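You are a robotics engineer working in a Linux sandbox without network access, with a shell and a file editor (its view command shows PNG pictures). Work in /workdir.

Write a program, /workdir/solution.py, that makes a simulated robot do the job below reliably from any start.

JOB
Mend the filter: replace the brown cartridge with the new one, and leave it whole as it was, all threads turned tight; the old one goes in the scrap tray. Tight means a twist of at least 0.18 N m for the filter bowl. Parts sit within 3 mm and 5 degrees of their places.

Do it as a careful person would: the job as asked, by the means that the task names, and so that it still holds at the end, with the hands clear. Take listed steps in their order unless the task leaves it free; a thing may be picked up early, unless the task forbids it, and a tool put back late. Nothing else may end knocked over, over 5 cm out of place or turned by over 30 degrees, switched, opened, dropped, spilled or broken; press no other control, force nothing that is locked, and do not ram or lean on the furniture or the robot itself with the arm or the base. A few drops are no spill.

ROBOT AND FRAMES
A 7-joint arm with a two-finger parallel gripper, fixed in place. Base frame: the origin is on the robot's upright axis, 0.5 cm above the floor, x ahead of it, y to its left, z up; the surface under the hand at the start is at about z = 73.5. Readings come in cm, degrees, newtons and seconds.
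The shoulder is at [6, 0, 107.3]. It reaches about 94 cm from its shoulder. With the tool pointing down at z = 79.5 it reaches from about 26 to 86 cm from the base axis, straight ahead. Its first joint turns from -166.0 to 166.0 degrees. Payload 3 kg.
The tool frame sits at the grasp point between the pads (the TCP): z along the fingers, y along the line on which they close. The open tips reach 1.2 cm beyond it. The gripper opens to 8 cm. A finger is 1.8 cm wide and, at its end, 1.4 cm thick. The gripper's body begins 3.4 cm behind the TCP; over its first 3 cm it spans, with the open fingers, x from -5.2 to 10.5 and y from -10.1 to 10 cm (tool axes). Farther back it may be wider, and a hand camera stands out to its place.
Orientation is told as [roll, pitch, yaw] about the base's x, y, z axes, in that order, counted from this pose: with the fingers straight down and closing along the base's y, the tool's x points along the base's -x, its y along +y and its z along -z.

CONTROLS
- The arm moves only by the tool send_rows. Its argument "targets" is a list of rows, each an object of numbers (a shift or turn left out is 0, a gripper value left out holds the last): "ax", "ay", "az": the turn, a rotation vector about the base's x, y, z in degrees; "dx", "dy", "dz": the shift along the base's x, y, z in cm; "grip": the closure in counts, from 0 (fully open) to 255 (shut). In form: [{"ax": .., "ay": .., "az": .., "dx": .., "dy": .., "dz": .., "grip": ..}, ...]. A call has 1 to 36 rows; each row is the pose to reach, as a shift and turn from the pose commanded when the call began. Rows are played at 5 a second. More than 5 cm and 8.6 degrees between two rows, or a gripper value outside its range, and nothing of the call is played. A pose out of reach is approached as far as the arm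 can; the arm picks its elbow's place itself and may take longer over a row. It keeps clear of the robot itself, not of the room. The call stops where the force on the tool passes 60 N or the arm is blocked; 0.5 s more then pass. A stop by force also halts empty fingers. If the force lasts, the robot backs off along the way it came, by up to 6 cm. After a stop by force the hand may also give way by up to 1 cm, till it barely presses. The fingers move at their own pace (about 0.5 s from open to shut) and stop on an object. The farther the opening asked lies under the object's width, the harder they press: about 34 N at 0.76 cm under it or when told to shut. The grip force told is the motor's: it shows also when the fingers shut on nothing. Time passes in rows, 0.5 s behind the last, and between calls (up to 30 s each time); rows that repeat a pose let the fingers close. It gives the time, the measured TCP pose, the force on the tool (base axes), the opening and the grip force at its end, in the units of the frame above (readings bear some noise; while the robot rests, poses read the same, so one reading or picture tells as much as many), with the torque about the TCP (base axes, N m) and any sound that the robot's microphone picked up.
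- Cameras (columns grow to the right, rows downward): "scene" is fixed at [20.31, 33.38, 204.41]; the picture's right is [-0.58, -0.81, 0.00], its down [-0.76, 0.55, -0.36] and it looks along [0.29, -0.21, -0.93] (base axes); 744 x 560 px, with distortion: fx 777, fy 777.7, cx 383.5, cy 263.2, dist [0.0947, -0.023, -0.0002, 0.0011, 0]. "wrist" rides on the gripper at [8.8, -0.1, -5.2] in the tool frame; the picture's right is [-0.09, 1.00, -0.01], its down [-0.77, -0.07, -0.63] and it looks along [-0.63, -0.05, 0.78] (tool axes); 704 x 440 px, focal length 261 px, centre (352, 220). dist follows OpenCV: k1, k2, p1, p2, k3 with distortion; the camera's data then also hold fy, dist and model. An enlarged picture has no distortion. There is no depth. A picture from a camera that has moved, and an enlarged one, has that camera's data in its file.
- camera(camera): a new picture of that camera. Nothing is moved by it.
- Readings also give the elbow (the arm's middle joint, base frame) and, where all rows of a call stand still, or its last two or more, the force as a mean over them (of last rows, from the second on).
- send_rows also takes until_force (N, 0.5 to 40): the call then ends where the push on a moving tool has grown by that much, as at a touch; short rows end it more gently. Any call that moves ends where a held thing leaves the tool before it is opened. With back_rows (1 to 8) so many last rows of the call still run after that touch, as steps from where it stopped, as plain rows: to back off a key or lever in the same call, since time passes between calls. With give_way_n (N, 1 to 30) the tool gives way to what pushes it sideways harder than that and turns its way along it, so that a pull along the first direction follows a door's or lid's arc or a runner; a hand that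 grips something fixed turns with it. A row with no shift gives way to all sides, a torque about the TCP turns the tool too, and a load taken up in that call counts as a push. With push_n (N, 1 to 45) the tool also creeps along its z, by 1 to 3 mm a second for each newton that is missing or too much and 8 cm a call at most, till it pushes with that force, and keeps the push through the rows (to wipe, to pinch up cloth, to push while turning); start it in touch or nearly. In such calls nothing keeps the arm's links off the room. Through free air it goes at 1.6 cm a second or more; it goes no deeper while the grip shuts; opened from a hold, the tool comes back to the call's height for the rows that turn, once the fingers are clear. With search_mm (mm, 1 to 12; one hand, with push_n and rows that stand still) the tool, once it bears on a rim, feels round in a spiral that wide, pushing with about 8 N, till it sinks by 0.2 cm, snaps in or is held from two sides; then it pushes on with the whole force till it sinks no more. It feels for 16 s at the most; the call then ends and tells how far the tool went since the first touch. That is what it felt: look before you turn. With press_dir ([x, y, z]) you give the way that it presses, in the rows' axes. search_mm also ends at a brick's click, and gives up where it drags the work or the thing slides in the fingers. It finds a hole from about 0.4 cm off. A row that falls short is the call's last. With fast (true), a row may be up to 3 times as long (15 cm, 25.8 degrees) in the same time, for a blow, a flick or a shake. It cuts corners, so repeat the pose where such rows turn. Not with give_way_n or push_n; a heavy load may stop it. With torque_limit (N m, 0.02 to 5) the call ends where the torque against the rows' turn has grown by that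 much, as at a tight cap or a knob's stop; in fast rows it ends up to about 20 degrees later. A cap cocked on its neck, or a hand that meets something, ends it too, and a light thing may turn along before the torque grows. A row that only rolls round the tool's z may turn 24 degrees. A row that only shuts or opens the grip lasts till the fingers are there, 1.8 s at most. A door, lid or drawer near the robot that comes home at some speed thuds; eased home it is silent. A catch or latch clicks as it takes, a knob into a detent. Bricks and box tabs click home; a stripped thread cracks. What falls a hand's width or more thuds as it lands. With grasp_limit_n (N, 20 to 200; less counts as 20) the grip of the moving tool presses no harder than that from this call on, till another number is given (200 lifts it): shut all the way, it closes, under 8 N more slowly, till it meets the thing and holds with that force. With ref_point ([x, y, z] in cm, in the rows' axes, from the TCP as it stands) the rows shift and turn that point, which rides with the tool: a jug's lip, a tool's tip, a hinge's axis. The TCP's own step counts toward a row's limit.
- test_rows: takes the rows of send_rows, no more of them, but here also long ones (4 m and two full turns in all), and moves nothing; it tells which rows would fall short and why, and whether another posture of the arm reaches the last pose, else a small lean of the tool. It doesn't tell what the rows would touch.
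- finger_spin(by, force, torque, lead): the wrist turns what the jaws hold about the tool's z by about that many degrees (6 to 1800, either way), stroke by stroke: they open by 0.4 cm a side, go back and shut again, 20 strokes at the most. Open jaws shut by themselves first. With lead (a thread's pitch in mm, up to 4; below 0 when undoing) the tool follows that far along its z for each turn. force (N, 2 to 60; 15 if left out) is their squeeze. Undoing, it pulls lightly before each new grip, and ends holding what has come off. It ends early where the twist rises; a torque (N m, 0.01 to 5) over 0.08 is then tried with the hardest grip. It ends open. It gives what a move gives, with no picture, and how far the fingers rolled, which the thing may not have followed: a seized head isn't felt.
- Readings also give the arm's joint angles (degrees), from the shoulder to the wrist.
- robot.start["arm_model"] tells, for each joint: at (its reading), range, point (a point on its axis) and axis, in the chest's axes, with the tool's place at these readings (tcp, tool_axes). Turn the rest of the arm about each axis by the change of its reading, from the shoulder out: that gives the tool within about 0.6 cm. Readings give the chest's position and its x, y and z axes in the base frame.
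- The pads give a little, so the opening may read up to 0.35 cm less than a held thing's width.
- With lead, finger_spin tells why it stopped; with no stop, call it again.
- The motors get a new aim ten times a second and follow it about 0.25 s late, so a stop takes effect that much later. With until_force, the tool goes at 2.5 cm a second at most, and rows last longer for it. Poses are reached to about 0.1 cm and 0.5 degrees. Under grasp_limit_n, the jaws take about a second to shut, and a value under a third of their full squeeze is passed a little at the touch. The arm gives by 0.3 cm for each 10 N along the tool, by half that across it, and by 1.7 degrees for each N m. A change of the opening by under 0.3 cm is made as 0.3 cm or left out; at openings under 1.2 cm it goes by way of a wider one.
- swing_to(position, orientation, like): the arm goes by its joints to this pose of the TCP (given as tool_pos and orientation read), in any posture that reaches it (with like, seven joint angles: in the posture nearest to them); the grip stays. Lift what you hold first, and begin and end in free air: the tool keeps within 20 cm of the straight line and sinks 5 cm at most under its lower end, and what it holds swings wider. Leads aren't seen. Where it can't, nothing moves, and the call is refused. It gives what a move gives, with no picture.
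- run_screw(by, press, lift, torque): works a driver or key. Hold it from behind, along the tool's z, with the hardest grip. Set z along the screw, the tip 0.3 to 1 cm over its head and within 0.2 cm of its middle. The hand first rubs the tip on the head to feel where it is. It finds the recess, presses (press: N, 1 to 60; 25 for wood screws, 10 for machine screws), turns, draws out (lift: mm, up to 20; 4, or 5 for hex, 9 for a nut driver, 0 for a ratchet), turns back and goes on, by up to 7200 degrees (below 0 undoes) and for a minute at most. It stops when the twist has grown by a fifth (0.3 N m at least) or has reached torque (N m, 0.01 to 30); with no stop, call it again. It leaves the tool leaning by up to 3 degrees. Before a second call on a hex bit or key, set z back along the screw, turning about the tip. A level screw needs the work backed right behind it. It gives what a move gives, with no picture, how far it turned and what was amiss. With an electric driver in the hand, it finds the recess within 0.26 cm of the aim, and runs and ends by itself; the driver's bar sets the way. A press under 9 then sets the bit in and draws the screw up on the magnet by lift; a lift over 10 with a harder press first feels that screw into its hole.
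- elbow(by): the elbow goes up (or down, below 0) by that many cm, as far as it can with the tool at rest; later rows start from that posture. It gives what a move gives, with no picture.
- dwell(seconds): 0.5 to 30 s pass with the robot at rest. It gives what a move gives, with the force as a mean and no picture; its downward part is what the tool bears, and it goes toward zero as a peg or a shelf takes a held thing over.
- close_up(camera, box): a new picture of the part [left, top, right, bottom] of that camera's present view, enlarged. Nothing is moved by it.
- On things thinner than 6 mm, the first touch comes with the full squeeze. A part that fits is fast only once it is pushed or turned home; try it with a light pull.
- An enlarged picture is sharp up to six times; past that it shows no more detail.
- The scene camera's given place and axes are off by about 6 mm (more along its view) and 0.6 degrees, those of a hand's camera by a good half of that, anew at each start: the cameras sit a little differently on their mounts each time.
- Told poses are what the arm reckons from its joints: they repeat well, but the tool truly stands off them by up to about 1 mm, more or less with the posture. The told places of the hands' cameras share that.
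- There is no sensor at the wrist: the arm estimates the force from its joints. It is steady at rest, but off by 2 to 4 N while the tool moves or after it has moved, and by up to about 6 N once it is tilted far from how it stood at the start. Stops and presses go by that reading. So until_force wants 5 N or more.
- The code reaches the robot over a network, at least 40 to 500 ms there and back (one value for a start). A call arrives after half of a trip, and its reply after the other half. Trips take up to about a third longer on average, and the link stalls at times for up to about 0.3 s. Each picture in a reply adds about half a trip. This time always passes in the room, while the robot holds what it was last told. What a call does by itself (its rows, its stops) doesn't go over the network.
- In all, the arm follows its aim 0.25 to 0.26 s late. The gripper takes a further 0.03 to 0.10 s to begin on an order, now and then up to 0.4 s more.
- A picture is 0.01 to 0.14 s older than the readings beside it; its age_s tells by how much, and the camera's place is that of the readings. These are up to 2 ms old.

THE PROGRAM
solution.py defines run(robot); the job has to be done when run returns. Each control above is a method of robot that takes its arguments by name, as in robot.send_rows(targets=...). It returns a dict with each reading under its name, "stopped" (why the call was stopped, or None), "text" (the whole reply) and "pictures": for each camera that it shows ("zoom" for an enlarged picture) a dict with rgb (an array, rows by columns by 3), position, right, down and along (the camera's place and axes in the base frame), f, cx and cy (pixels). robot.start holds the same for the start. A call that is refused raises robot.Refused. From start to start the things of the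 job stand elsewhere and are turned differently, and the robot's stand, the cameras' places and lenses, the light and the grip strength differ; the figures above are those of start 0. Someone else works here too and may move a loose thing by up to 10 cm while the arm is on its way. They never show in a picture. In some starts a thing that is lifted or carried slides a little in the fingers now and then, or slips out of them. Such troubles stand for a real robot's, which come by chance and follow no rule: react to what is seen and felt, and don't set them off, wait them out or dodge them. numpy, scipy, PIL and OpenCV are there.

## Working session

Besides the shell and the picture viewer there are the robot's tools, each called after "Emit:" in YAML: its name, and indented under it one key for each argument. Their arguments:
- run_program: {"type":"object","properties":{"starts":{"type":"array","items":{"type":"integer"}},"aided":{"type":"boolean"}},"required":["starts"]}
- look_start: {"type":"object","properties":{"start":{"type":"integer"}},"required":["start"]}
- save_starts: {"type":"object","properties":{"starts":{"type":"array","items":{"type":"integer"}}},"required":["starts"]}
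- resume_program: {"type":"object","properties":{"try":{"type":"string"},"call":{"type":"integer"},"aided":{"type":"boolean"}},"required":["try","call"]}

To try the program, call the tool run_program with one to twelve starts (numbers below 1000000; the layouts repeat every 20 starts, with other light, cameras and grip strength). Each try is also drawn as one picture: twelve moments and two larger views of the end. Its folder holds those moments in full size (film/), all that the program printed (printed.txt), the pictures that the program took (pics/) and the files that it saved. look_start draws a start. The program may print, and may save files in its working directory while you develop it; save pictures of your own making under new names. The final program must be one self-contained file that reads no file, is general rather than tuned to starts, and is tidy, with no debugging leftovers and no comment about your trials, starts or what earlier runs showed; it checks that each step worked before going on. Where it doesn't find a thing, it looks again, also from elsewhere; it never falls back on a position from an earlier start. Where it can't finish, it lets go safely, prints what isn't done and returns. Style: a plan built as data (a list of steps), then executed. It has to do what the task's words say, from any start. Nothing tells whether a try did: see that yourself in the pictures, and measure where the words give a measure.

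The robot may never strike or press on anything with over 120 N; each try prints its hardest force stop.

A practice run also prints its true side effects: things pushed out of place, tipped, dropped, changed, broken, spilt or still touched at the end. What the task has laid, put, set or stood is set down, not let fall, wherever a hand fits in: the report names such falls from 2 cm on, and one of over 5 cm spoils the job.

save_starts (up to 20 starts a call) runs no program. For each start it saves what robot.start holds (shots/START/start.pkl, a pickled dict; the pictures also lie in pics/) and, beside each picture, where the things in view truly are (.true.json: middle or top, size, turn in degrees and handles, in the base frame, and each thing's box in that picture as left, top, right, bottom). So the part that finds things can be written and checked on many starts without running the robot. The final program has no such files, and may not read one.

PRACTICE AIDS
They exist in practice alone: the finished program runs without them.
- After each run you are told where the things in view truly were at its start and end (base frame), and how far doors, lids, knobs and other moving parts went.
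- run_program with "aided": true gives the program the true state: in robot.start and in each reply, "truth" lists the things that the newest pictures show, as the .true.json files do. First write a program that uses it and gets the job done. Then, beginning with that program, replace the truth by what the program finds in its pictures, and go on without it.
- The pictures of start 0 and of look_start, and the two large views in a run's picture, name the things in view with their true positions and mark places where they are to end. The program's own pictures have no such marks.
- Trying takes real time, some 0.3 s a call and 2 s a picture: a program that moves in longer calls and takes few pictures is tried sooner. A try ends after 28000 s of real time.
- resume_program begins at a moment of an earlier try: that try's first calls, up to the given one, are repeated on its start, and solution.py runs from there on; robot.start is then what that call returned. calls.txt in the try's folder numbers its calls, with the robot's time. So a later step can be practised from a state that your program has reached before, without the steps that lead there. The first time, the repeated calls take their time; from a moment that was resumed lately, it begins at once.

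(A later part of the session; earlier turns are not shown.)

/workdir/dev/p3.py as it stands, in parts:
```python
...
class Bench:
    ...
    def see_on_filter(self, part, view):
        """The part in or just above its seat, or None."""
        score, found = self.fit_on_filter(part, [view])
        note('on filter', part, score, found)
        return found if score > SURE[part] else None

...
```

```bash
cd /workdir/dev && cat p4.py
```

```text
# ---------------------------------------------------------------- handling the parts

Held = namedtuple('Held', 'part pose width')    # the pose is in the tool frame

# Where the TCP sits on a part's axis: a height in the shape's proportions plus cm; and the width there.
TOP_GRIP = {BOWL: (10.8, -.1, 3.1), COVER: (2.3, .15, 1.2), OLD: (7., -1.4, 3.55), NEW: (7., -1.4, 3.55)}
SIDE_GRIP = {**TOP_GRIP, COVER: (.5, 0., 4.15)}
HOVER = 4.      # height over the grasp from which a part is looked at
MARGIN = 1.5    # room kept from everything while travelling


class Handler:
    """Finds, picks up, carries and sets down the loose parts."""

    def __init__(self, robot):
        self.arm = Arm(robot)
        self.eyes = Eyes(self.arm)
        self.bench = None
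        self.held = None
        self.last_seen = {}
        self.misses = {part: [] for part in TOP_GRIP}

    # Room and reach

    def tool_points(self, opening, held=None):
        load = [self.bench.surface(held.part, held.pose)] if held else []
        return np.concatenate([HAND_BODY, finger_tips(opening)] + load)

    def room(self, pos, rot, points, without=None):
        """How far the tool's points and the wrist are from the things, and from the table."""
        cloud = np.r_[pos + points @ rot.T, [self.arm.wrist(pos, rot)]]
        girth = np.r_[np.zeros(len(points)), 7.]
        return ((self.bench.clearance(cloud, without) - girth).min(),
                (cloud[:, 2] - girth).min() - self.bench.table)

    def awkwardness(self, pos, rot, opening, part):
        """Zero for a tool pose with plenty of room and reach; from 100 on it can't be taken."""
        spin, lean = self.arm.split(pos, rot)
        if not SPIN_RANGE[0] < spin < SPIN_RANGE[1] or self.arm.overreach(pos + (HOVER + 1) * UP, rot):
            return 1000.
        things, table = self.room(pos, rot, self.tool_points(opening), part)
        return (abs(spin) / 60 + np.linalg.norm(lean) / 10 + 3 * max(0, 3 - things)
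                + 100 * (things < -.5 or table < .25) + 30 * max(0, .5 - things))

    def viewpoint(self, place, height=30.):
        """A tool pose from which the hand's camera looks down on a place."""
        yaw = self.arm.outward(place)
        radius = np.clip(gap(place, self.arm.shoulder) - 16, 34, 58)
        return level(self.arm.shoulder) + radius * heading(yaw) + (self.bench.table + height) * UP, attitude(yaw)

    # Moving

    def check(self, stopped=None):
        """Raises Trouble if the held part is gone or a move was stopped."""
        if self.held and (self.arm.opening < self.held.width - .5 or 'left the tool' in (stopped or '')):
            part = self.held.part
            self.arm.wait(2)
            if self.arm.opening < self.held.width - .5:
                self.last_seen[part], self.held = self.arm.pos, None
                raise Trouble(f'the {part} slipped out of the fingers')
        if stopped:
            raise Trouble(f'the arm was stopped: {stopped}')

    def go(self, pos=None, rot=None, **options):
        self.check(self.arm.move(pos, rot, **options))

    def travel(self, pos, rot):
        """Goes to a pose over whatever is in the way: low with a load, well up without one."""
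        path = self.arm.arc(pos, rot)
        points = self.tool_points(self.arm.opening, self.held)
        heights = []
        for k, (p, r) in enumerate(path):
            z = min(path[0][0][2], pos[2])
            near_end = min(k, len(path) - 1 - k) < 2
            while min(self.room(level(p) + z * UP, r, points)) < (.5 if near_end else MARGIN):
                z += .5
            while (not self.held and z < max(p[2], self.bench.table + 16)
                   and not self.arm.overreach(level(p) + (z + 4) * UP, r)):
                z += .5
            heights.append(z)
        heights = np.max([heights, heights[1:] + heights[-1:], heights[:1] + heights[:-1]], 0)
        heights = np.minimum(np.maximum.accumulate(heights), np.maximum.accumulate(heights[::-1])[::-1])
        stops = [self.arm.aim] + [(level(p) + z * UP, r) for (p, r), z in zip(path, heights)] + [(pos, rot)]
        self.check(self.arm.follow([pose for a, b in zip(stops, stops[1:]) for pose in Arm.between(a, b, 3.)]))

    # Looking for parts

    def forget(self, part):
        if part in self.bench.poses:
            self.last_seen[part] = self.bench.middle(part, self.bench.poses.pop(part))

    def locate(self, part):
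        """Where the part is; if that isn't known, it is looked for from one place after another."""
        bench = self.bench
        if part in bench.poses:
            return bench.poses[part]
        last = self.last_seen.get(part, bench.centre)
        ahead = heading(self.arm.outward(bench.centre))
        left = np.cross(UP, ahead)
        places = [last] + [bench.centre + a * ahead + b * left for a, b in
                           ((0, 0), (-5, -24), (-22, 0), (-5, 24), (10, -12), (10, 12))]
        misses = self.misses[part]
        false_places = [a for k, a in enumerate(misses) if any(gap(a, b) < 1.5 for b in misses[:k])]
        for place in places:
            views = []
            for side in (5, -5):
                self.travel(*self.viewpoint(place + side * left))
                views.append(self.eyes.hand())
            pose = bench.see_anywhere(part, views, place, 28, not_at=false_places)
            if pose:
                bench.poses[part] = pose
                return pose
        raise Trouble(f'the {part} is nowhere to be seen')

    def look_round(self):
        """Catches up with things that someone has moved."""
        bench, views = self.bench, [self.eyes.hand(), self.eyes.scene()]
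        for part, pose in list(bench.poses.items()):
            if bench.on_filter(pose) or not upright(pose):
                continue
            if not any(bench.see_near(part, pose, view, 2.) for view in views):
                for view in views:
                    score, found = search(bench.shape(part), grid(pose.foot, 12, .4), UP, [view], .4)
                    if score > SURE[part] + .2:
                        bench.poses[part] = found
                        break

    # Gripping

    def grip_point(self, part, pose):
        height, extra, width = (TOP_GRIP if upright(pose) else SIDE_GRIP)[part]
        return pose.foot + (height * self.bench.scale + extra) * pose.axis, width * self.bench.scale

    def top_grasp(self, part, pose):
        """The handiest tool axes for taking a standing part from above."""
        pos, width = self.grip_point(part, pose)
        slant = turn(unit(np.cross(UP, pose.axis)) * tilt_of(pose))
        options = [slant @ attitude(self.arm.outward(pos) + spin, lean)
                   for spin in range(-100, 191, 10) for lean in (0, 8, -8, 16, -16, 24, 32)]
        return min(options, key=lambda rot: self.awkwardness(pos, rot, width + 3.5, part)
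                   + 5 * self.arm.overreach(pos + 9 * UP, rot))

    def grasp(self, part, rot):
        """Closes the fingers on the part, after a look from just above it and another from its side."""
        bench, pose = self.bench, self.bench.poses[part]
        pos, width = self.grip_point(part, pose)
        if self.awkwardness(pos, rot, width + 3.5, part) >= 100:
            raise Trouble(f'the hand has no room or reach to take the {part}')
        self.arm.grip(width + 3.5)
        self.travel(pos + HOVER * UP, rot)
        for tolerance in (3., .5):
            view = self.eyes.hand()
            seen = bench.see_on_filter(part, view) if bench.on_filter(pose) else None
            seen = seen or bench.see_near(part, pose, view, tolerance)
            if tolerance > 1 and seen:
                if not upright(pose):
                    rot = turn((bearing(seen.axis) - bearing(pose.axis)) * UP) @ rot
                pose = bench.poses[part] = seen
                pos = self.grip_point(part, pose)[0]
                self.go(pos + HOVER * UP, rot)
                stopped = self.arm.move(pos, step=1., until_force=8)
                seen = not stopped or self.arm.pos[2] < pos[2] + .3
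            elif seen:
                seen = gap(self.grip_point(part, seen)[0], pos) < .6
            if not seen:
                self.forget(part)
                self.misses[part].append(self.last_seen[part])
                raise Trouble(f'the {part} is not where it was')
        self.arm.grip(0)
        self.hold(part, pose, width)

    def hold(self, part, pose, width):
        """Checks that the closed fingers have the part, and notes how it sits in them."""
        self.forget(part)
        if abs(self.arm.opening - width) > .45:
            raise Trouble(f'the fingers missed the {part}')
        foot, axis = (pose.foot - self.arm.pos) @ self.arm.rot, pose.axis @ self.arm.rot
        self.held = Held(part, Pose(foot * [1, 0, 1], unit(axis * [1, 0, 1])), self.arm.opening)
        self.misses[part].clear()

    def look_at_load(self, trust_picture=False):
        """Sees whether the held part has slid or turned in the fingers."""
        part, pose, width = self.held
        pos, rot, shape = self.arm.pos, self.arm.rot, self.bench.shape(part)
        view = self.eyes.hand()
        shifts = grid(np.array([0, .3, 0]), 1.3, .2)[:, [0, 2, 1]]
        swings = [turn([0, angle, 0]) for angle in range(-20, 21, 4)]
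        feet = np.concatenate([swing @ pose.foot + shifts for swing in swings])
        axes = np.repeat([swing @ pose.axis for swing in swings], len(shifts), 0)
        score, seen = search(shape, pos + feet @ rot.T, axes @ rot.T, [view], .2, rise=.5, tilt=3., tries=2)
        as_was = settle(shape, Pose(pos + rot @ pose.foot, rot @ pose.axis), [view], (.3, .3, .3))
        if as_was[0] > score - .08:
            score, seen = as_was
        note('load', part, score, seen)
        if score > SURE[part] - .08:
            foot, axis = (seen.foot - pos) @ rot, seen.axis @ rot
            slid = (foot - pose.foot) @ pose.axis * pose.axis
            if not trust_picture and np.linalg.norm(foot - pose.foot - slid) < .35 and angle_between(axis, pose.axis) < 5:
                foot, axis = pose.foot + slid, pose.axis
            self.held = Held(part, Pose(foot, axis), width)
        return view

    def pick_up(self, part):
        """Takes the part from above; one that has fallen over is first stood up."""
        for _ in range(5):
            pose = self.locate(part)
            if upright(pose):
                return self.grasp(part, self.top_grasp(part, pose))
            self.stand_up(part, pose)
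        raise Trouble(f'the {part} will not stand upright')

    # Setting down

    def carrying(self, held, place, spin, tilt=0.):
        """The tool pose in which the held part, at this tilt, would rest on a place."""
        _, (foot, axis), _ = held
        lean = (np.degrees(np.arctan2(-axis[0], -axis[2])) + tilt + 180) % 360 - 180
        rot = attitude(self.arm.outward(place) + spin, lean)
        if tilt == 0:
            rot = turn(unit(np.cross(rot @ axis, UP)) * angle_between(rot @ axis, UP)) @ rot
        axis = rot @ axis
        rest = place + self.bench.foot_height(held.part, axis) * UP - level(axis) * self.bench.length(held.part) / 2
        return rest - rot @ foot, rot

    def handiest(self, held, places, tilt=0., costs=None):
        """The cost and the tool pose of the best way to bring the held part to one of the places."""
        best = np.inf, None, None
        for place, cost in zip(places, [0] * len(places) if costs is None else costs):
            for spin in range(-90, 181, 15):
                if cost < best[0]:
                    pos, rot = self.carrying(held, place, spin, tilt)
                    total = cost + self.awkwardness(pos, rot, held.width + 3.5, held.part)
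                    best = min(best, (total, pos, rot), key=lambda option: option[0])
        return best

    def parking(self, held, tilt=0.):
        """The cost and the tool pose for setting the held part on a free spot near the filter."""
        bench = self.bench
        ahead = heading(self.arm.outward(bench.centre)) if bench.leaflet is None else -unit(level(bench.leaflet.normal))
        spots = grid(bench.centre, 25, 2.5)
        forward = (spots - bench.centre) @ ahead
        spots = spots[(forward > -18) & (forward < 3) & (gap(spots, self.arm.shoulder) < 70)]
        room = np.minimum(bench.clearance(spots + 2 * UP, held.part), bench.beyond_tray_rim(spots))
        costs = 1.5 * (10 - room).clip(0) + .15 * gap(spots, bench.centre) + 100 * (room < 4)
        order = costs.argsort()[:40]
        return self.handiest(held, spots[order], tilt, costs[order])

    def load_pose(self):
        return Pose(self.arm.pos + self.arm.rot @ self.held.pose.foot, self.arm.rot @ self.held.pose.axis)

    def lower(self, depth, force=7):
        """Lowers the load till it bears on something; tells whether it does."""
        stopped = self.arm.rise(-depth, step=.3 if depth < 5 else .45, until_force=force)
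        self.check(stopped if stopped and 'left the tool' in stopped else None)
        return bool(stopped)

    def let_go(self):
        """Opens the fingers, draws back a little and returns where the part was left."""
        part, pose, width = self.held.part, self.load_pose(), self.held.width
        self.held = None
        self.last_seen[part] = pose.foot
        self.arm.grip(width + .8, rows=2)
        self.arm.rise(.3)
        self.arm.grip(width + 3.5, rows=3)
        self.go(self.arm.aim[0] + 1.4 * UP)
        return pose

    def set_down(self, pos, rot):
        """Carries the held part to this tool pose, sets it down by touch and sees that it stays."""
        part, before = self.held.part, self.held.pose
        self.travel(pos + 2 * UP, rot)
        self.look_at_load()
        axis = rot @ before.axis
        sway = rot @ self.held.pose.axis
        self.go(rot=turn(unit(np.cross(sway, axis)) * angle_between(sway, axis)) @ rot)
        if not self.lower(3., force=6):
            raise Trouble(f'there is nothing under the {part}')
        if self.bench.surface(part, self.load_pose())[:, 2].min() > self.bench.table + 1.:
            raise Trouble(f'something is in the way of the {part}')
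        pose = self.let_go()
        if tilt_of(pose) < 60:
            pose = Pose(level(pose.foot) + min(pose.foot[2], self.bench.table + .4) * UP, UP)
        for _ in range(2):
            seen = self.bench.see_near(part, pose, self.eyes.hand(), 3.)
            if seen and seen.foot[2] < pose.foot[2] + .8:
                self.bench.poses[part] = seen
                break
            self.arm.grip(8)
            self.arm.wait(2)
        self.go(self.arm.aim[0] + 3 * UP)

    def side_grasps(self, part, pose):
        """Tool axes with which a fallen part can be taken across its width, with the part's pose."""
        ends = [pose]
        if part in (OLD, NEW):
            ends.append(Pose(pose.foot + pose.axis * self.bench.length(part), -pose.axis))
        for end in ends:
            pos, width = self.grip_point(part, end)
            for yaw, sign in ((180, 1), (0, -1)):
                for lean in range(51, -22, -3):
                    rot = attitude(bearing(end.axis) + yaw, sign * lean)
                    cost = self.awkwardness(pos, rot, width + 3.5, part)
                    if cost < 20:
                        yield cost, end, rot, sign
                        break

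    def stand_up(self, part, pose):
        """Turns a fallen part as far towards upright as the hand can in one hold."""
        options = []
        for cost, end, rot, sign in self.side_grasps(part, pose):
            pos, width = self.grip_point(part, end)
            held = Held(part, Pose((end.foot - pos) @ rot, end.axis @ rot), width)
            for tilt in (0, 20, 35, 50, 90) if part == COVER else (0, 90):
                options.append((cost + tilt / 3 + self.parking(held, sign * tilt)[0], end, rot, sign * tilt))
        if not options or min(option[0] for option in options) >= 100:
            raise Trouble(f'the hand has no room or reach to stand the {part} up')
        _, self.bench.poses[part], rot, tilt = min(options, key=lambda option: option[0])
        self.grasp(part, rot)
        self.go(self.arm.aim[0] + 2 * UP)
        self.set_down(*self.parking(self.held, tilt)[1:])
```

```bash
cd /workdir/dev && cat p5.py; cat build.sh dbg.py proxy.py
```

```text
# ---------------------------------------------------------------- the job

STROKE = (-75., 103.)   # spins between which the bowl is turned in one hold
PITCH = .3
TIGHT = .35             # N m; well over what is asked, as the torque reading is rough
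TABLE_GUESS = 73.5
WHOLE_FILTER = BOWL, COVER, OLD, HEAD


class Repair(Handler):
    """The steps of the job.  Each may be run again after a Trouble."""

    def find_filter(self):
        self.bench = Bench(level(self.arm.shoulder) + TABLE_GUESS * UP)
        shape = assembly(WHOLE_FILTER, self.bench.scale)
        places = grid(self.bench.centre, 90, .7)

        def views():
            yield self.eyes.scene()
            yield self.eyes.hand()
            for yaw in (0, -45, -90, 45, 90):
                self.travel(*self.viewpoint(self.arm.shoulder + 58 * heading(yaw), 36))
                yield self.eyes.hand()
                yield self.eyes.scene()

        for view in views():
            score, pose = search(shape, places, UP, [view], .7, rise=.5)
            note('filter', score, pose)
            if score > .32:
                self.bench.centre = pose.foot
                return
        raise Trouble('the filter is nowhere to be seen')

    def fit_filter(self, views, knob_top=None):
        """Fits the filter's place and scale together with the error of the hand camera's mount."""
        bench, centre, scale = self.bench, self.bench.centre, self.bench.scale

        def model(x):
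            bench.centre, bench.scale, self.eyes.mount_error = centre + x[:3], scale + x[3], x[4:]
            if knob_top:
                bench.centre[2] = knob_top - (SEAT_HEIGHT[BOWL] + LENGTH[BOWL]) * bench.scale
            for view in views:
                Eyes.correct(view, x[4:])
            return assembly(WHOLE_FILTER, bench.scale), Pose(bench.centre, UP), views

        shape = assembly(WHOLE_FILTER, scale)
        singly = [search(shape, grid(centre, 4.5, .25), UP, [view], .25, rise=.7) for view in views]
        if min(score for score, _ in singly) < .25:
            raise Trouble('the filter is not where it seemed to be')
        pairs = [snap(shape, pose, view, .1) for (_, pose), view in zip(singly, views)]
        shape, pose, _ = model(refine(model, [1, 1, 1, .05] + [.3] * 6, (.3, .2, .1, .1), pairs))
        scores = [match(shape, *pose, [view])[0] for view in views]
        note('fit', scores, bench.centre, bench.scale, self.eyes.mount_error)
        if min(scores) < .25:
            raise Trouble('the pictures of the filter do not agree')
        bench.poses.update({part: bench.seat(part) for part in (BOWL, COVER, OLD)})

    def knob_top(self):
        return self.bench.seat(BOWL).foot + self.bench.length(BOWL) * UP

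    def survey(self):
        """Measures the filter by sight and by a light touch, and notes what stands around it."""
        self.find_filter()
        arm, bench = self.arm, self.bench
        yaw = arm.outward(bench.centre)
        arm.grip(8)
        views = []
        for side in (6, -6):
            self.travel(*self.viewpoint(bench.centre + side * heading(yaw + 90), 33))
            views.append(self.eyes.hand())
            self.eyes.cast = views[0].cast
        self.fit_filter(views)
        for spin in (0, STROKE[1], STROKE[0]):
            self.travel(self.knob_top() + (9 if spin == 0 else 3.5) * UP, attitude(yaw + spin))
            views.append(self.eyes.hand())
        self.fit_filter(views)

        arm.grip(0)
        self.go(self.knob_top() + (FINGER_TIP + 1.4) * UP)
        touched = arm.rise(-2.8, step=.2, until_force=6)
        knob_top = arm.pos[2] - FINGER_TIP
        self.go(arm.aim[0] + 2 * UP)
        if not touched:
            raise Trouble('the top of the filter was not felt')
        self.fit_filter(views, knob_top)

        bench.leaflet = find_leaflet(views[:3], bench.table)
        self.find_tray(views[:2])
        spare = bench.see_anywhere(NEW, views[:2], bench.centre, 34, tilts=(0,))
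        bench.poses[NEW] = spare if spare and not bench.on_filter(spare) else self.locate(NEW)

    def find_tray(self, views=()):
        def more_views():
            yield from views
            yaw = self.arm.outward(self.bench.centre)
            for side in (20, 0, 35, -20):
                self.travel(*self.viewpoint(self.bench.centre + side * heading(yaw + 90)))
                yield self.eyes.hand()

        for view in more_views():
            tray = find_tray(view, self.bench.table)
            if tray is not None:
                self.bench.tray = tray
                return
        raise Trouble('the scrap tray is nowhere to be seen')

    # The thread

    def take_knob(self, spin):
        """Grips the bowl where it sits on the filter; returns how far it stands above its seat."""
        arm, bench = self.arm, self.bench
        rot = attitude(arm.outward(bench.centre) + spin)
        pos, width = self.grip_point(BOWL, bench.poses[BOWL])
        pos = level(bench.centre) + pos[2] * UP
        if arm.opening < width + 2:
            arm.grip(width + 2.5)
        if gap(arm.pos, pos) > .5 or arm.pos[2] > pos[2] + 1:
            self.travel(pos + HOVER * UP, rot)
        else:
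            arm.move(pos + .15 * UP, attitude(bearing(-arm.aim[1][:, 0])))
            spins = np.linspace(arm.split(*arm.aim)[0], spin, 9)[1:]
            self.check(arm.send([(arm.aim[0], attitude(arm.outward(bench.centre) + s)) for s in spins]))
        pose = bench.see_on_filter(BOWL, self.eyes.hand())
        if not pose:
            self.forget(BOWL)
            raise Trouble('the bowl is not seen on the filter')
        bench.poses[BOWL] = pose
        self.go(level(bench.centre) + self.grip_point(BOWL, pose)[0][2] * UP, step=1., until_force=10)
        arm.grip(0)
        if abs(arm.opening - width) > .45:
            raise Trouble('the fingers missed the knob of the bowl')
        return pose.foot[2] - bench.seat(BOWL).foot[2]

    def screw(self, angle, angle_step=8.2, **options):
        """Turns the gripped bowl along its thread; positive angles undo it."""
        pos, rot = self.arm.aim
        angles = np.linspace(0, angle, int(np.ceil(abs(angle) / angle_step)) + 1)[1:]
        return self.arm.send([(pos + PITCH * a / 360 * UP, turn(a * UP) @ rot) for a in angles],
                             grasp_limit_n=HARD_SQUEEZE, **options)

    def unscrew(self):
        """Undoes the bowl till a light pull lifts it."""
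        for _ in range(16):
            height = self.take_knob(STROKE[0])
            self.check(self.screw(STROKE[1] - STROKE[0]))
            if height > .6 * self.bench.scale:
                pose = self.bench.poses[BOWL]
                if not self.arm.rise(.7, step=.2, until_force=8):
                    lifted = Pose(level(self.bench.centre) + (pose.foot[2] + .7 + PITCH / 2) * UP, UP)
                    return self.hold(BOWL, lifted, self.grip_point(BOWL, pose)[1])
        raise Trouble('the bowl does not come off its thread')

    def tighten(self):
        """Turns the bowl till it is down on its seat and resists."""
        arm, bench = self.arm, self.bench
        if not bench.on_filter(self.locate(BOWL)) or tilt_of(bench.poses[BOWL]) > 4:
            self.install(BOWL)
        for _ in range(20):
            self.take_knob(STROKE[1])
            stopped = self.screw(STROKE[0] - STROKE[1], torque_limit=.45)
            if stopped and 'torque' not in stopped:
                self.check(stopped)
            for _ in range(12 if stopped else 0):
                self.screw(-1.5)
                if arm.twist > .7:
                    break
            loaded = arm.twist
            arm.grip(arm.opening + 2.5)
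            note('twist', loaded, arm.twist)
            if loaded - arm.twist > TIGHT:
                pose = bench.see_on_filter(BOWL, self.eyes.hand())
                if pose and self.is_seated(BOWL, pose):
                    bench.poses[BOWL] = pose
                    return
        raise Trouble('the bowl does not come tight on its seat')

    # Taking apart

    def is_aside(self, part):
        pose = self.locate(part)
        return gap(self.bench.surface(part, pose), self.bench.centre).min() > 5

    def remove_bowl(self):
        if self.is_aside(BOWL):
            return
        if self.bench.on_filter(self.locate(BOWL)):
            self.unscrew()
            clear = self.bench.seat(COVER).foot[2] + self.bench.length(COVER) + 1
            self.check(self.arm.rise(clear - self.load_pose().foot[2], step=1., until_force=15,
                                     grasp_limit_n=SQUEEZE))
        else:
            self.pick_up(BOWL)
        self.park()

    def park(self):
        self.look_at_load()
        self.look_round()
        self.set_down(*self.parking(self.held)[1:])

    def remove_cover(self):
        """Peels the cover off over one edge; pulled straight up it would take the cartridge along."""
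        arm, bench = self.arm, self.bench
        if self.is_aside(COVER):
            return
        self.pick_up(COVER)
        pos, rot = arm.aim
        if bench.on_filter(self.load_pose()):
            for side, angle in ((1, 13), (-1, 17), (1, 21)):
                edge = level(pos + side * bench.radius(OLD) * rot[:, 1])
                edge[2] = bench.seat(OLD).foot[2] + bench.length(OLD) - .4
                swings = [turn(side * a * rot[:, 0]) for a in np.linspace(0, angle, 6)[1:]]
                self.check(arm.send([(edge + swing @ (pos - edge), swing @ rot) for swing in swings]))
                self.go(arm.aim[0] + 1.2 * UP, step=.6)
                self.go(pos + 2 * UP, rot)
                stayed = bench.see_on_filter(OLD, self.eyes.hand())
                if not stayed or stayed.foot[2] < bench.seat(OLD).foot[2] + 1:
                    break
                self.lower(2.3)
        self.park()

    def scrap_old(self):
        bench = self.bench
        pose = self.locate(OLD)
        if not self.is_in_tray(pose):
            if upright(pose):
                self.grasp(OLD, self.top_grasp(OLD, pose))
            else:
                self.pick_up(OLD)
            self.go(self.arm.aim[0] + 2.5 * UP, step=.7)
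            self.look_at_load()
            pos, rot = self.handiest(self.held, [bench.tray.mean(0) + (TRAY_HEIGHT + 2) * UP])[1:]
            self.travel(pos, rot)
            self.find_tray([self.eyes.hand()])
            self.set_down(*self.handiest(self.held, [bench.tray.mean(0) + .4 * UP])[1:])
        if not self.is_in_tray(self.locate(OLD)):
            raise Trouble('the brown cartridge is not in the tray')

    def is_in_tray(self, pose):
        points = self.bench.surface(OLD, pose)
        return self.bench.beyond_tray_rim(points).max() < .5 and points[:, 2].min() < self.bench.table + 1.2

    # Putting together

    def is_seated(self, part, pose, proud=.25):
        off = pose.foot - self.bench.seat(part).foot
        return gap(off, 0) < .3 and off[2] < proud and tilt_of(pose) < 4

    def install(self, part):
        """Lowers a part onto the filter by touch and sees that it sits right."""
        arm, bench = self.arm, self.bench
        seat = bench.seat(part)
        proud = 1.25 * bench.scale if part == BOWL else .25     # the bowl rests on its thread
        below = {NEW: HEAD, COVER: NEW, BOWL: COVER}[part]
        if self.is_seated(part, self.locate(part), proud):
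            return
        self.pick_up(part)
        self.go(arm.aim[0] + 1.5 * UP)
        self.look_at_load()
        entry = bench.seat(below).foot + (bench.length(below) + 1) * UP
        pos, rot = self.handiest(self.held, [seat.foot])[1:]
        spin = arm.split(pos, rot)[0]
        self.travel(*self.carrying(self.held, entry, spin))
        for attempt, shift in enumerate((0, 0, .2, -.2)):
            self.look_at_load(trust_picture=attempt > 0)
            pos, rot = self.carrying(self.held, entry + shift * level(arm.rot[:, 0]), spin)
            self.go(pos, rot)
            self.lower(entry[2] - seat.foot[2] + .6)
            if self.load_pose().foot[2] < seat.foot[2] + proud + .25:
                break
            self.go(pos)
        else:
            raise Trouble(f'the {part} does not go onto its seat')
        if part == BOWL:
            self.screw(max(-60., STROKE[0] - 20 - spin), torque_limit=.45)
        else:
            self.lower(.5, force=12)
        self.let_go()
        self.go(arm.aim[0] + 2.5 * UP)
        pose = bench.see_on_filter(part, self.eyes.hand())
        if pose:
            bench.poses[part] = pose
        if not pose or not self.is_seated(part, pose, proud):
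            raise Trouble(f'the {part} does not sit right')

    def withdraw(self):
        self.go(self.arm.aim[0] + 4 * UP)
        self.travel(*self.viewpoint(self.bench.centre))

    def make_safe(self):
        """Sets down what is held, opens the hand and draws it back."""
        if self.held:
            self.arm.rise(1.5, until_force=15)
            self.park()
        else:
            self.arm.grip(max(self.arm.opening, 6.5))
            self.arm.rise(HOVER, until_force=15)


Step = namedtuple('Step', 'aim action arguments', defaults=((),))
ATTEMPTS = 6

PLAN = [
    Step('find and measure the filter, the tray and the new cartridge', Repair.survey),
    Step('unscrew the bowl and stand it aside', Repair.remove_bowl),
    Step('take the cover off and stand it aside', Repair.remove_cover),
    Step('put the brown cartridge in the scrap tray', Repair.scrap_old),
    Step('put the new cartridge in', Repair.install, (NEW,)),
    Step('put the cover back on', Repair.install, (COVER,)),
    Step('put the bowl back on', Repair.install, (BOWL,)),
    Step('screw the bowl tight', Repair.tighten),
    Step('move the hand clear', Repair.withdraw),
]


def attempt(action, *arguments):
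    """Runs an action; returns the Trouble that it met, or None."""
    try:
        action(*arguments)
    except Trouble as trouble:
        return trouble
    return None


def run(robot):
    repair = Repair(robot)
    for number, step in enumerate(PLAN):
        for _ in range(ATTEMPTS):
            trouble = attempt(step.action, repair, *step.arguments)
            if not trouble:
                break
            print(f'Trying to {step.aim}: {trouble}.')
            for _ in range(3):
                if not attempt(repair.make_safe):
                    break
        else:
            print('Not done: ' + '; '.join(left.aim for left in PLAN[number:]) + '.')
            return
    print('The filter is mended.')
#!/bin/bash
# build.sh dev [extra files] | final
cd /workdir/dev
if [ "$1" = final ]; then cat p1.py p2.py p3.py p4.py p5.py | grep -v '^ *note(' > ../solution.py
else shift; cat p1.py p2.py p3.py p4.py p5.py dbg.py "$@" proxy.py > ../solution.py; fi
python3 -m py_compile ../solution.py && wc -l ../solution.py

KEEP_TRUTH=False
def instrument():
    plain=note
    def fmt(a):
        if isinstance(a,Pose): return 'P(%s t%.1f b%d)'%(np.round(a.foot,2).tolist(),tilt_of(a),bearing(a.axis))
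        if isinstance(a,(float,np.floating,list,np.ndarray)): return str(np.round(np.array(a,float),2).tolist()).replace(' ','')
        return str(a)
    def n(*a):
        ex=''
        if len(a)>3 and isinstance(a[1],str) and a[1] in TRUTH and isinstance(a[3],Pose):
            t=TRUTH[a[1]]; ex='err '+fmt(a[3].foot+a[3].axis*t['size'][2]/2-t['centre'])+' tt%s'%t['tilt']
        plain(*map(fmt,a),ex)
    globals()['note']=n

# ---- development wrapper: logs every call and picture ----
_plain_run = run
def run(robot):
    import pickle, traceback, builtins
    log=open('log.txt','w'); shots=[]; T={}; state={'last':robot.start,'n':0}
    short={'new cartridge':'N','brown cartridge':'O','cartridge cover':'C','filter bowl':'B','scrap tray':'T','leaflet':'L'}
    def truth(r):
        out=[]
        for t in r.get('truth') or []:
            if 'centre' not in t or t['name'] not in short: continue
            o=T.get(t['name'])
            if o is None or np.abs(np.subtract(o['centre'],t['centre'])).max()>0.05 or o['tilt']!=t['tilt'] or abs(o['yaw']-t['yaw'])>0.5:
                out.append('%s%s t%s y%d'%(short[t['name']],t['centre'],t['tilt'],t['yaw']))
            T[t['name']]=t
        return ' '.join(out).replace(', ',',')
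    def keep(r):
        for c,p in (r.get('pictures') or {}).items():
            p=dict(p); p['rgb']=cv2.imencode('.png',p['rgb'],[cv2.IMWRITE_PNG_COMPRESSION,1])[1]; l=state['last']
            shots.append(dict(n=state['n'],cam=c,pic=p,p=np.array(l['tool_pos']),o=l['orientation'],w=l['gripper_width'],T=dict(T),tag=state.get('tag')))
    class Proxy:
        start={k:v for k,v in robot.start.items() if k!='truth' or KEEP_TRUTH}; Refused=robot.Refused
        def __getattr__(s,name):
            def call(**kw):
                r=getattr(robot,name)(**kw); state['n']+=1
                st=[f.name for f in traceback.extract_stack() if f.name not in ('send','follow','move','go','attempt','run','<module>')]; state['tag']='/'.join(st[-4:])
                a={k:(np.round(v,1).tolist() if k=='ref_point' else v) for k,v in kw.items() if k not in('targets','box')}
                if 'targets' in kw: a['n']=len(kw['targets'])
                line='%d %s %s %s'%(state['n'],'/'.join(st[-4:-1]),name if name!='send_rows' else '',' '.join('%s=%s'%(k[:5],v) for k,v in a.items()))
                if 'tool_pos' in r:
                    state['last']=r
                    ex=[l[:80] for l in r['text'].split('\n') if not l.startswith(('time_s','tool_pos','orient','ft_force','torque:','gripper_w','grip_force','joint angles','elbow','chest','joints allow','mean force','stops so far'))]
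                    line+=(' t%s %s %s F%s Tz%s w%s g%s j7:%s'%(r['time_s'],r['tool_pos'],r['orientation'],r['ft_force'],r['torque'][2],r['gripper_width'],r['grip_force'],r['joint angles'][6])).replace(', ',',')+(' '+str(ex) if ex else '')
                print(line,'|',truth(r),file=log,flush=True); keep(r)
                return r if KEEP_TRUTH else {k:v for k,v in r.items() if k!='truth'}
            return call
    globals()['note']=lambda *a: print('#',*a,file=log,flush=True)
    globals()['TRUTH']=T
    print(truth(robot.start),file=log); keep(robot.start)
    if 'instrument' in globals(): instrument()
    try: _plain_run(Proxy())
    finally: pickle.dump(shots,open('all.pkl','wb'))
```

```bash
cd /workdir && cat dev/data.py dev/vt.py dev/vt2.py dev/show.py; for k in 0 1 2 3; do echo == $k; grep -E '^# (on filter|twist|fit|load)' runs/016_start$k/log.txt | cut -c1-150 | sed 's/filter bowl/B/; s/on filter/of/' | head -70; done | head -150
```

```text
import pickle,glob,json,cv2,numpy as np
def load(f):
    S=pickle.load(open(f,'rb'))
    for s in S:
        if 'pic' in s: s['pic']['rgb']=cv2.imdecode(s['pic']['rgb'],1)
    return S
def start(j):
    d=pickle.load(open(f'/workdir/shots/{j}/start.pkl','rb')); T={}
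    for c in ('scene','wrist'):
        for t in json.load(open(f'/workdir/shots/{j}/pics/000_{c}.true.json'))['things']:
            if 'centre' in t or t['name'] not in T: T[t['name']]=t
    return d,T
RUNS=sorted(glob.glob('/workdir/runs/01[25]*/shots.pkl'))
C,O,N,B='cartridge cover','brown cartridge','new cartridge','filter bowl'
def tile(ims,cols,out='/workdir/pics/t.png',w=None):
    if w: ims=[cv2.resize(i,(w,int(i.shape[0]*w/i.shape[1])),interpolation=cv2.INTER_AREA) for i in ims]
    h=max(i.shape[0] for i in ims); w=max(i.shape[1] for i in ims)
    W=np.zeros((h*((len(ims)+cols-1)//cols),w*cols,3),np.uint8)
    for k,i in enumerate(ims): W[k//cols*h:k//cols*h+i.shape[0],k%cols*w:k%cols*w+i.shape[1]]=i
    cv2.imwrite(out,W[...,::-1])
from data import *
from p1 import *
import time
def tool(s): return Rotation.from_euler('xyz',s['o'],degrees=True).as_matrix()@FINGERS_DOWN
def shrink(p,f):
    k=f/p['f']
    if k>0.95: return p
    q=dict(p); H,W=p['rgb'].shape[:2]; w=int(round(W*k/8))*8; k=w/W
    q['rgb']=cv2.GaussianBlur(cv2.resize(p['rgb'],(w,int(round(H*k))),interpolation=cv2.INTER_LINEAR),(0,0),.5); q['f']=p['f']*k; q['cx']=p['cx']*k; q['cy']=p['cy']*k
    return q
def draw(v,shape,pose,k=3,crop=True,im=None):
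    px,n,w,b=outline(shape,*pose,v,36); px=px[0][w[0]>0]
    if im is None: im=cv2.resize(v.rgb,None,fx=k,fy=k,interpolation=cv2.INTER_CUBIC)
    for p in px: cv2.circle(im,tuple(np.clip((p+.5)*k-.5,-1e4,1e4).round().astype(int).tolist()),1,(255,255,0),-1)
    if crop:
        lo=np.maximum(px.min(0)*k-25,0).astype(int); hi=(px.max(0)*k+25).astype(int); im=im[lo[1]:hi[1],lo[0]:hi[0]]
        if min(im.shape[:2])<2: return np.zeros((50,50,3),np.uint8)
        m=max(im.shape[:2]); o=np.zeros((m,m,3),np.uint8); o[:im.shape[0],:im.shape[1]]=im; im=o
    return im
def tpose(t): return Pose(np.array([*t['centre'][:2],t['foot_top_z'][0]]),UP)
from vt import *
def note(*a): LOG.append(a)
LOG=[]
exec(open('p2.py').read()); exec(open('p3.py').read())
np.set_printoptions(precision=2,suppress=True,linewidth=200)
import os
def hview(s,cast,err,f=None):
    v=View(shrink(s['pic'],f) if f else s['pic'],cast); v.told=v.eye,v.axes,tool(s); Eyes.correct(v,err)
    for h in hand_hulls(s['w']): cv2.fillConvexPoly(v.free,cv2.convexHull(v.project(s['p']+h@tool(s).T).astype(np.int32)),0)
    return v
def calib(f):
    A=load(f); S=[s for s in A if 'pic' in s]; cast=View(S[0]['pic']).cast; T=S[0]['T']; F=np.array([*T[B]['centre'][:2],T[N]['foot_top_z'][0]])
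    cf=f.replace('shots.pkl','cal.pkl')
    if not os.path.exists(cf):
        top=[s for s in A if s['tag']=='touch'][0]['p'][2]-1.22; s0=T[B]['size'][2]/10.8
        views=[hview(s,cast,np.zeros(6),S[0]['pic']['f']) for s in [S[0],S[2],S[4],S[6],S[7],S[8]]]
        def model(x):
            s=s0+x[2]
            for v in views: Eyes.correct(v,x[3:])
            return assembly([BOWL,COVER,OLD,HEAD],s),Pose(np.r_[F[:2]+x[:2],top-14.57*s],UP),views
        sh,_,_=model(np.zeros(9)); pairs=[snap(sh,search(sh,grid(F,2.5,.2),UP,[v],.2,rise=.7)[1],v,.1) for v in views]
        x=refine(model,[1,1,.05]+[.3]*6,(.3,.2,.1,.1),pairs); pickle.dump((model(x)[1].foot,s0+x[2],x[3:]),open(cf,'wb'))
    c,s,err=pickle.load(open(cf,'rb')); b=Bench(c); b.scale=s
    sv=[hview(S[i],cast,err) for i in(0,2)]; b.leaflet=find_leaflet(sv,b.table); b.tray=find_tray(sv[0],b.table)
    return S,cast,err,b
# show.py run n1 n2 ... : pictures taken at those calls
import sys; sys.path.insert(0,'/workdir/dev')
from data import *
ims=[]
for a in sys.argv[1:]:
    if not a.isdigit(): S={s['n']:s for s in pickle.load(open(f'/workdir/runs/{a}/all.pkl','rb'))}; r=a; continue
    im=cv2.imdecode(S[int(a)]['pic']['rgb'],1); cv2.putText(im,r+' '+a,(5,25),0,.8,(255,255,0),2); ims.append(im)
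tile(ims,min(3,len(ims)),w=620)
== 0
# fit [0.39,0.41] [64.39,6.39,72.25] 1.09 [-0.03,0.48,-0.1,0.22,0.8,0.18] 
# fit [0.49,0.53,0.45,0.38,0.45] [64.77,6.31,72.33] 1.05 [-0.02,0.2,0.01,0.3,0.34,0.18] 
# fit [0.59,0.6,0.63,0.5,0.61] [64.77,6.29,73.51] 1.0 [-0.43,0.12,-0.32,0.04,0.07,0.19] 
# of B 0.65 P([64.76, 6.3, 77.28] t0.0 b0) err [-0.04,-0.1,0.08] tt0
# of B 0.62 P([64.74, 6.38, 77.45] t0.0 b0) err [-0.06,-0.02,0.05] tt0
# of B 0.65 P([64.74, 6.36, 77.62] t0.0 b0) err [-0.06,-0.04,0.12] tt0
# of B 0.54 P([64.79, 6.17, 77.62] t0.0 b0) err [-0.01,-0.23,-0.08] tt0
# of B 0.57 P([64.75, 6.35, 77.89] t0.0 b0) err [-0.05,-0.05,0.09] tt0
# of B 0.56 P([64.76, 6.33, 77.98] t0.0 b0) err [-0.04,-0.07,0.08] tt0
# of B 0.56 P([64.78, 6.33, 78.12] t0.0 b0) err [-0.02,-0.07,0.02] tt0
# load B 0.39 P([64.9, 6.12, 87.19] t2.1 b114) err [0.02,-0.3,0.39] tt2
# load B 0.52 P([47.06, 6.4, 75.12] t2.8 b10) err [-0.08,-0.15,0.11] tt2
# of cartridge cover 0.77 P([64.85, 6.34, 83.41] t0.0 b0) err [0.05,-0.06,-0.04] tt0
# of cartridge cover 0.73 P([64.86, 6.35, 83.44] t0.0 b0) err [0.06,-0.05,-0.01] tt0
# of brown cartridge 0.45 P([64.82, 6.28, 78.02] t0.0 b0) err [-0.08,-0.12,0.82] tt0
# load cartridge cover 0.56 P([64.87, 6.35, 85.45] t0.5 b-173) err [0.06,-0.05,-0.0] tt0
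# load cartridge cover 0.59 P([54.81, -8.6, 75.51] t0.5 b169) err [-0.0,-0.09,-0.04] tt0
# of brown cartridge 0.75 P([64.93, 6.31, 77.14] t0.0 b0) err [0.03,-0.09,-0.06] tt0
# of brown cartridge 0.69 P([64.93, 6.29, 77.16] t0.0 b0) err [0.03,-0.11,-0.04] tt0
# load brown cartridge 0.87 P([64.82, 6.34, 79.65] t0.1 b5) err [0.02,-0.06,-0.05] tt0
# load brown cartridge 0.72 P([58.04, 31.16, 75.88] t0.1 b45) err [0.15,-0.03,-0.02] tt0
# load new cartridge 0.86 P([70.55, -9.81, 74.96] t0.2 b-71) err [0.05,-0.12,-0.04] tt0
# load new cartridge 0.89 P([64.73, 6.3, 79.81] t0.1 b-128) err [0.03,-0.11,0.01] tt0
# of new cartridge 0.74 P([64.77, 6.29, 77.25] t0.0 b0) err [-0.13,-0.11,0.05] tt0
# load cartridge cover 0.61 P([54.89, -8.6, 74.96] t0.3 b79) err [-0.01,-0.09,-0.09] tt0
# load cartridge cover 0.53 P([64.78, 6.42, 85.14] t0.1 b50) err [0.08,-0.08,-0.11] tt0
# of cartridge cover 0.78 P([64.76, 6.34, 83.42] t0.0 b0) err [-0.04,-0.06,-0.03] tt0
# load B 0.55 P([47.11, 6.43, 75.11] t0.1 b9) err [-0.08,-0.07,0.11] tt0
# load B 0.57 P([64.63, 6.26, 86.62] t0.1 b-83) err [-0.07,-0.04,0.02] tt0
# of B 0.65 P([64.79, 6.28, 78.14] t0.0 b0) err [-0.01,-0.12,0.04] tt0
# of B 0.56 P([64.78, 6.25, 78.23] t0.0 b0) err [-0.02,-0.15,0.13] tt0
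# twist 0.25 0.23 
# of B 0.43 P([64.79, 6.26, 78.08] t0.0 b0) err [-0.01,-0.14,0.08] tt0
# twist -0.2 -0.18 
# of B 0.45 P([64.76, 6.3, 77.91] t0.0 b0) err [-0.04,-0.1,0.01] tt0
# twist 0.21 0.14 
# of B 0.34 P([64.76, 6.34, 78.01] t0.0 b0) err [-0.04,-0.06,0.31] tt0
# of B 0.5 P([64.69, 6.55, 77.57] t0.0 b0) err [-0.11,0.15,-0.13] tt0
# twist 0.03 0.03 
# of B 0.33 P([64.49, 6.75, 77.4] t0.0 b0) err [-0.31,0.35,-0.2] tt0
# of B 0.5 P([64.77, 6.26, 77.65] t0.0 b0) err [-0.03,-0.14,0.05] tt0
# twist -0.02 0.02 
# of B 0.45 P([64.75, 6.32, 77.47] t0.0 b0) err [-0.05,-0.08,-0.03] tt0
# twist 0.02 -0.03 
# of B 0.43 P([64.74, 6.26, 77.33] t0.0 b0) err [-0.06,-0.14,0.03] tt0
# twist 0.76 0.32 
# of B 0.51 P([64.68, 6.26, 77.32] t0.0 b0) err [-0.12,-0.14,0.12] tt0
== 1
# fit [0.67,0.67] [58.39,-24.2,74.32] 1.07 [0.02,-0.13,0.04,0.39,-0.19,0.01] 
# fit [0.67,0.67,0.7,0.54,0.68] [58.33,-24.1,74.61] 1.07 [0.04,-0.06,-0.05,0.51,-0.19,0.01] 
# fit [0.67,0.67,0.7,0.54,0.68] [58.33,-24.1,74.39] 1.07 [0.03,-0.06,0.17,0.51,-0.19,0.01] 
# of B 0.66 P([58.35, -24.09, 78.41] t0.0 b0) err [-0.05,0.01,0.01] tt0
# of B 0.55 P([58.37, -23.95, 78.66] t0.0 b0) err [-0.03,0.15,0.16] tt0
# of B 0.57 P([58.35, -23.99, 78.79] t0.0 b0) err [-0.05,0.11,0.19] tt0
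# of B 0.58 P([58.36, -23.99, 78.92] t0.0 b0) err [-0.04,0.11,0.12] tt0
# of B 0.62 P([58.34, -24.0, 79.12] t0.0 b0) err [-0.06,0.1,0.22] tt0
# of B 0.67 P([58.38, -23.99, 79.2] t0.0 b0) err [-0.02,0.11,0.1] tt0
# of B 0.55 P([58.36, -23.93, 79.37] t0.0 b0) err [-0.04,0.17,0.17] tt0
# of B 0.57 P([58.38, -23.96, 79.52] t0.0 b0) err [-0.02,0.14,0.12] tt0
# load B 0.51 P([58.29, -24.07, 88.47] t0.4 b167) err [-0.05,-0.06,0.17] tt0
# load B 0.62 P([40.69, -23.98, 76.32] t0.5 b43) err [-0.18,0.05,0.12] tt0
# of cartridge cover 0.87 P([58.35, -24.1, 85.03] t0.0 b0) err [-0.05,0.0,0.08] tt0
# of cartridge cover 0.78 P([58.37, -24.12, 85.0] t0.0 b0) err [-0.03,-0.02,0.05] tt0
# of brown cartridge 0.55 P([58.28, -24.15, 79.29] t0.0 b0) err [-0.12,0.05,0.94] tt0
# load cartridge cover 0.61 P([58.35, -24.17, 87.03] t0.5 b-114) err [-0.05,0.02,-0.02] tt0
# load cartridge cover 0.78 P([40.73, -36.57, 76.39] t3.2 b-32) err [-0.01,0.09,0.04] tt0
# of brown cartridge 0.76 P([58.33, -24.15, 78.3] t0.0 b0) err [-0.07,0.05,-0.05] tt0
# of brown cartridge 0.72 P([58.38, -24.21, 79.47] t0.0 b0) err [-0.02,-0.01,1.12] tt0
# load brown cartridge 0.92 P([58.39, -24.16, 80.76] t0.8 b161) err [-0.06,0.05,0.01] tt0
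# load brown cartridge 0.63 P([62.45, 0.57, 76.78] t1.1 b-166) err [0.08,0.05,-0.07] tt0
# load new cartridge 0.77 P([49.61, -44.4, 75.75] t0.1 b44) err [0.02,0.01,-0.0] tt0
# load new cartridge 0.77 P([54.3, -36.18, 75.86] t0.2 b-166) err [-0.01,-0.08,0.01] tt0
# load new cartridge 0.91 P([58.45, -24.09, 81.08] t1.1 b162) err [-0.01,0.03,0.03] tt0
# of new cartridge 0.76 P([58.34, -24.07, 78.35] t0.0 b0) err [-0.16,0.03,-0.0] tt0
# load cartridge cover 0.71 P([40.73, -36.6, 75.89] t2.8 b-22) err [-0.01,0.07,0.04] tt0
# load cartridge cover 0.63 P([58.46, -24.07, 86.62] t0.2 b1) err [0.06,0.03,-0.03] tt0
# of cartridge cover 0.86 P([58.37, -24.09, 85.03] t0.0 b0) err [-0.03,0.01,0.08] tt0
# load B 0.56 P([40.7, -23.99, 75.97] t0.1 b10) err [-0.19,0.11,0.17] tt0
# load B 0.55 P([58.23, -23.97, 88.39] t0.1 b-159) err [-0.19,0.12,0.09] tt0
# of B 0.66 P([58.34, -24.13, 79.4] t0.0 b0) err [-0.06,-0.03,-0.0] tt0
# of B 0.49 P([58.33, -23.42, 78.94] t0.0 b0) err [-0.07,0.68,-0.46] tt0
# twist 0.16 0.18 
# of B 0.54 P([58.32, -24.01, 79.14] t0.0 b0) err [-0.08,0.09,-0.06] tt0
# twist 0.09 0.06 
# of B 0.51 P([58.33, -24.03, 79.14] t0.0 b0) err [-0.07,0.07,0.04] tt0
# twist 0.1 0.11 
# of B 0.46 P([58.27, -24.2, 79.09] t0.0 b0) err [-0.13,-0.1,0.19] tt0
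# twist 0.14 0.19 
# of B 0.35 P([58.38, -23.93, 78.8] t0.0 b0) err [-0.02,0.17,-0.0] tt0
# of B 0.47 P([58.31, -23.42, 78.36] t0.0 b0) err [-0.09,0.68,-0.44] tt0
# twist 0.07 0.06 
# of B 0.48 P([58.32, -24.1, 78.61] t0.0 b0) err [-0.08,-0.0,0.01] tt0
# twist 0.12 0.1 
# of B 0.49 P([58.32, -24.1, 78.58] t0.0 b0) err [-0.08,-0.0,0.08] tt0
# twist 0.95 0.09 
# of B 0.61 P([58.31, -24.0, 78.43] t0.0 b0) err [-0.09,0.1,0.03] tt0
== 2
# fit [0.52,0.54] [61.03,44.25,73.78] 1.0 [-0.01,0.11,0.01,0.51,-0.15,-0.18] 
# fit [0.51,0.53,0.53,0.41,0.56] [60.35,43.78,74.16] 0.99 [0.17,0.32,0.04,0.12,0.03,-0.35] 
# fit [0.51,0.53,0.53,0.41,0.55] [60.35,43.78,74.8] 0.99 [0.15,0.32,-0.57,0.14,0.04,-0.33] 
# of B 0.61 P([60.34, 43.79, 78.53] t0.0 b0) err [0.04,-0.01,0.03] tt0
# of B 0.61 P([60.28, 43.82, 78.68] t0.0 b0) err [-0.02,0.02,0.08] tt0
# of B 0.6 P([60.31, 43.88, 78.84] t0.0 b0) err [0.01,0.08,0.14] tt0
# of B 0.59 P([60.24, 43.86, 78.94] t0.0 b0) err [-0.06,0.06,0.04] tt0
# of B 0.37 P([60.75, 43.47, 78.77] t0.0 b0) err [0.45,-0.33,-0.23] tt0
# of B 0.62 P([60.33, 43.8, 79.1] t0.0 b0) err [0.03,0.0,0.1] tt0
# of B 0.56 P([60.28, 43.86, 79.21] t0.0 b0) err [-0.02,0.06,0.11] tt0
# of B 0.37 P([60.0, 43.98, 79.54] t0.0 b0) err [-0.3,0.18,0.24] tt0
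# of B 0.57 P([60.4, 43.73, 79.29] t0.0 b0) err [0.1,-0.07,-0.01] tt0
# load B 0.36 P([60.23, 43.86, 87.92] t0.0 b163) err [-0.07,0.06,-0.08] tt0
# load B 0.56 P([57.86, 26.22, 76.91] t0.4 b173) err [-0.08,0.03,0.11] tt0
# of cartridge cover 0.74 P([60.42, 43.82, 84.58] t0.0 b0) err [0.12,0.02,-0.07] tt0
# of cartridge cover 0.63 P([60.4, 43.81, 84.61] t0.0 b0) err [0.1,0.01,-0.04] tt0
# of brown cartridge 0.49 P([60.62, 43.78, 79.18] t0.0 b0) err [0.22,0.08,0.78] tt0
# load cartridge cover 0.49 P([60.42, 43.76, 86.65] t0.2 b-114) err [0.02,-0.04,0.0] tt1
# load cartridge cover 0.48 P([42.85, 38.85, 76.71] t0.2 b73) err [0.05,0.16,-0.04] tt0
# of brown cartridge 0.65 P([60.49, 43.82, 78.32] t0.0 b0) err [0.09,0.12,-0.08] tt0
# of brown cartridge 0.6 P([60.52, 43.84, 78.35] t0.0 b0) err [0.12,0.14,-0.05] tt0
# load brown cartridge 0.75 P([60.46, 43.8, 80.81] t0.4 b-37) err [0.18,0.09,-0.09] tt0
# load brown cartridge 0.61 P([43.1, 61.51, 77.16] t0.4 b-107) err [0.09,0.19,-0.04] tt0
# load new cartridge 0.79 P([67.48, 19.45, 76.17] t0.1 b7) err [0.09,0.05,-0.03] tt0
# load new cartridge 0.82 P([60.37, 43.74, 81.06] t0.3 b38) err [0.09,0.05,-0.04] tt0
# of new cartridge 0.71 P([60.4, 43.73, 78.49] t0.0 b0) err [0.0,-0.07,0.09] tt0
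# load cartridge cover 0.48 P([42.81, 38.89, 76.28] t0.1 b136) err [0.01,0.09,0.03] tt0
# load cartridge cover 0.48 P([60.27, 43.74, 86.24] t4.2 b33) err [0.04,0.08,-0.11] tt0
# of cartridge cover 0.72 P([60.46, 43.81, 84.55] t0.0 b0) err [0.06,0.11,-0.1] tt0
# load B 0.52 P([57.87, 26.17, 76.28] t0.1 b71) err [-0.03,-0.02,0.08] tt0
# load B 0.53 P([60.29, 43.82, 87.87] t0.1 b-51) err [-0.01,0.01,0.07] tt0
# of B 0.61 P([60.34, 43.79, 79.35] t0.0 b0) err [0.04,-0.01,0.05] tt0
# of B 0.5 P([60.13, 43.97, 79.23] t0.0 b0) err [-0.17,0.17,-0.07] tt0
# twist -0.02 0.0 
# of B 0.42 P([60.47, 43.8, 79.23] t0.0 b0) err [0.17,0.0,0.03] tt0
# twist -0.05 -0.06 
# of B 0.41 P([60.3, 43.86, 79.08] t0.0 b0) err [0.0,0.06,-0.02] tt0
# twist 0.09 0.11 
# of B 0.39 P([60.21, 43.89, 78.86] t0.0 b0) err [-0.09,0.09,-0.04] tt0
# twist -0.03 0.0 
# of B 0.37 P([60.28, 43.83, 78.74] t0.0 b0) err [-0.02,0.03,-0.06] tt0
# of B 0.53 P([60.06, 43.98, 78.64] t0.0 b0) err [-0.24,0.18,-0.16] tt0
# twist -0.02 0.02 
# of B 0.38 P([60.23, 43.91, 78.6] t0.0 b0) err [-0.07,0.11,-0.1] tt0
# of B 0.52 P([60.0, 44.05, 78.41] t0.0 b0) err [-0.3,0.25,-0.29] tt0
# of B 0.5 P([60.03, 44.07, 78.46] t0.0 b0) err [-0.27,0.27,-0.24] tt0
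# twist -0.02 0.07 
# of B 0.32 P([60.59, 43.62, 79.03] t0.0 b0) err [0.29,-0.18,0.53] tt0
# of B 0.47 P([60.17, 43.85, 78.48] t0.0 b0) err [-0.13,0.05,-0.02] tt0
# twist 0.79 0.05 
# of B 0.39 P([60.34, 43.76, 78.53] t0.0 b0) err [0.04,-0.04,0.03] tt0
== 3
```

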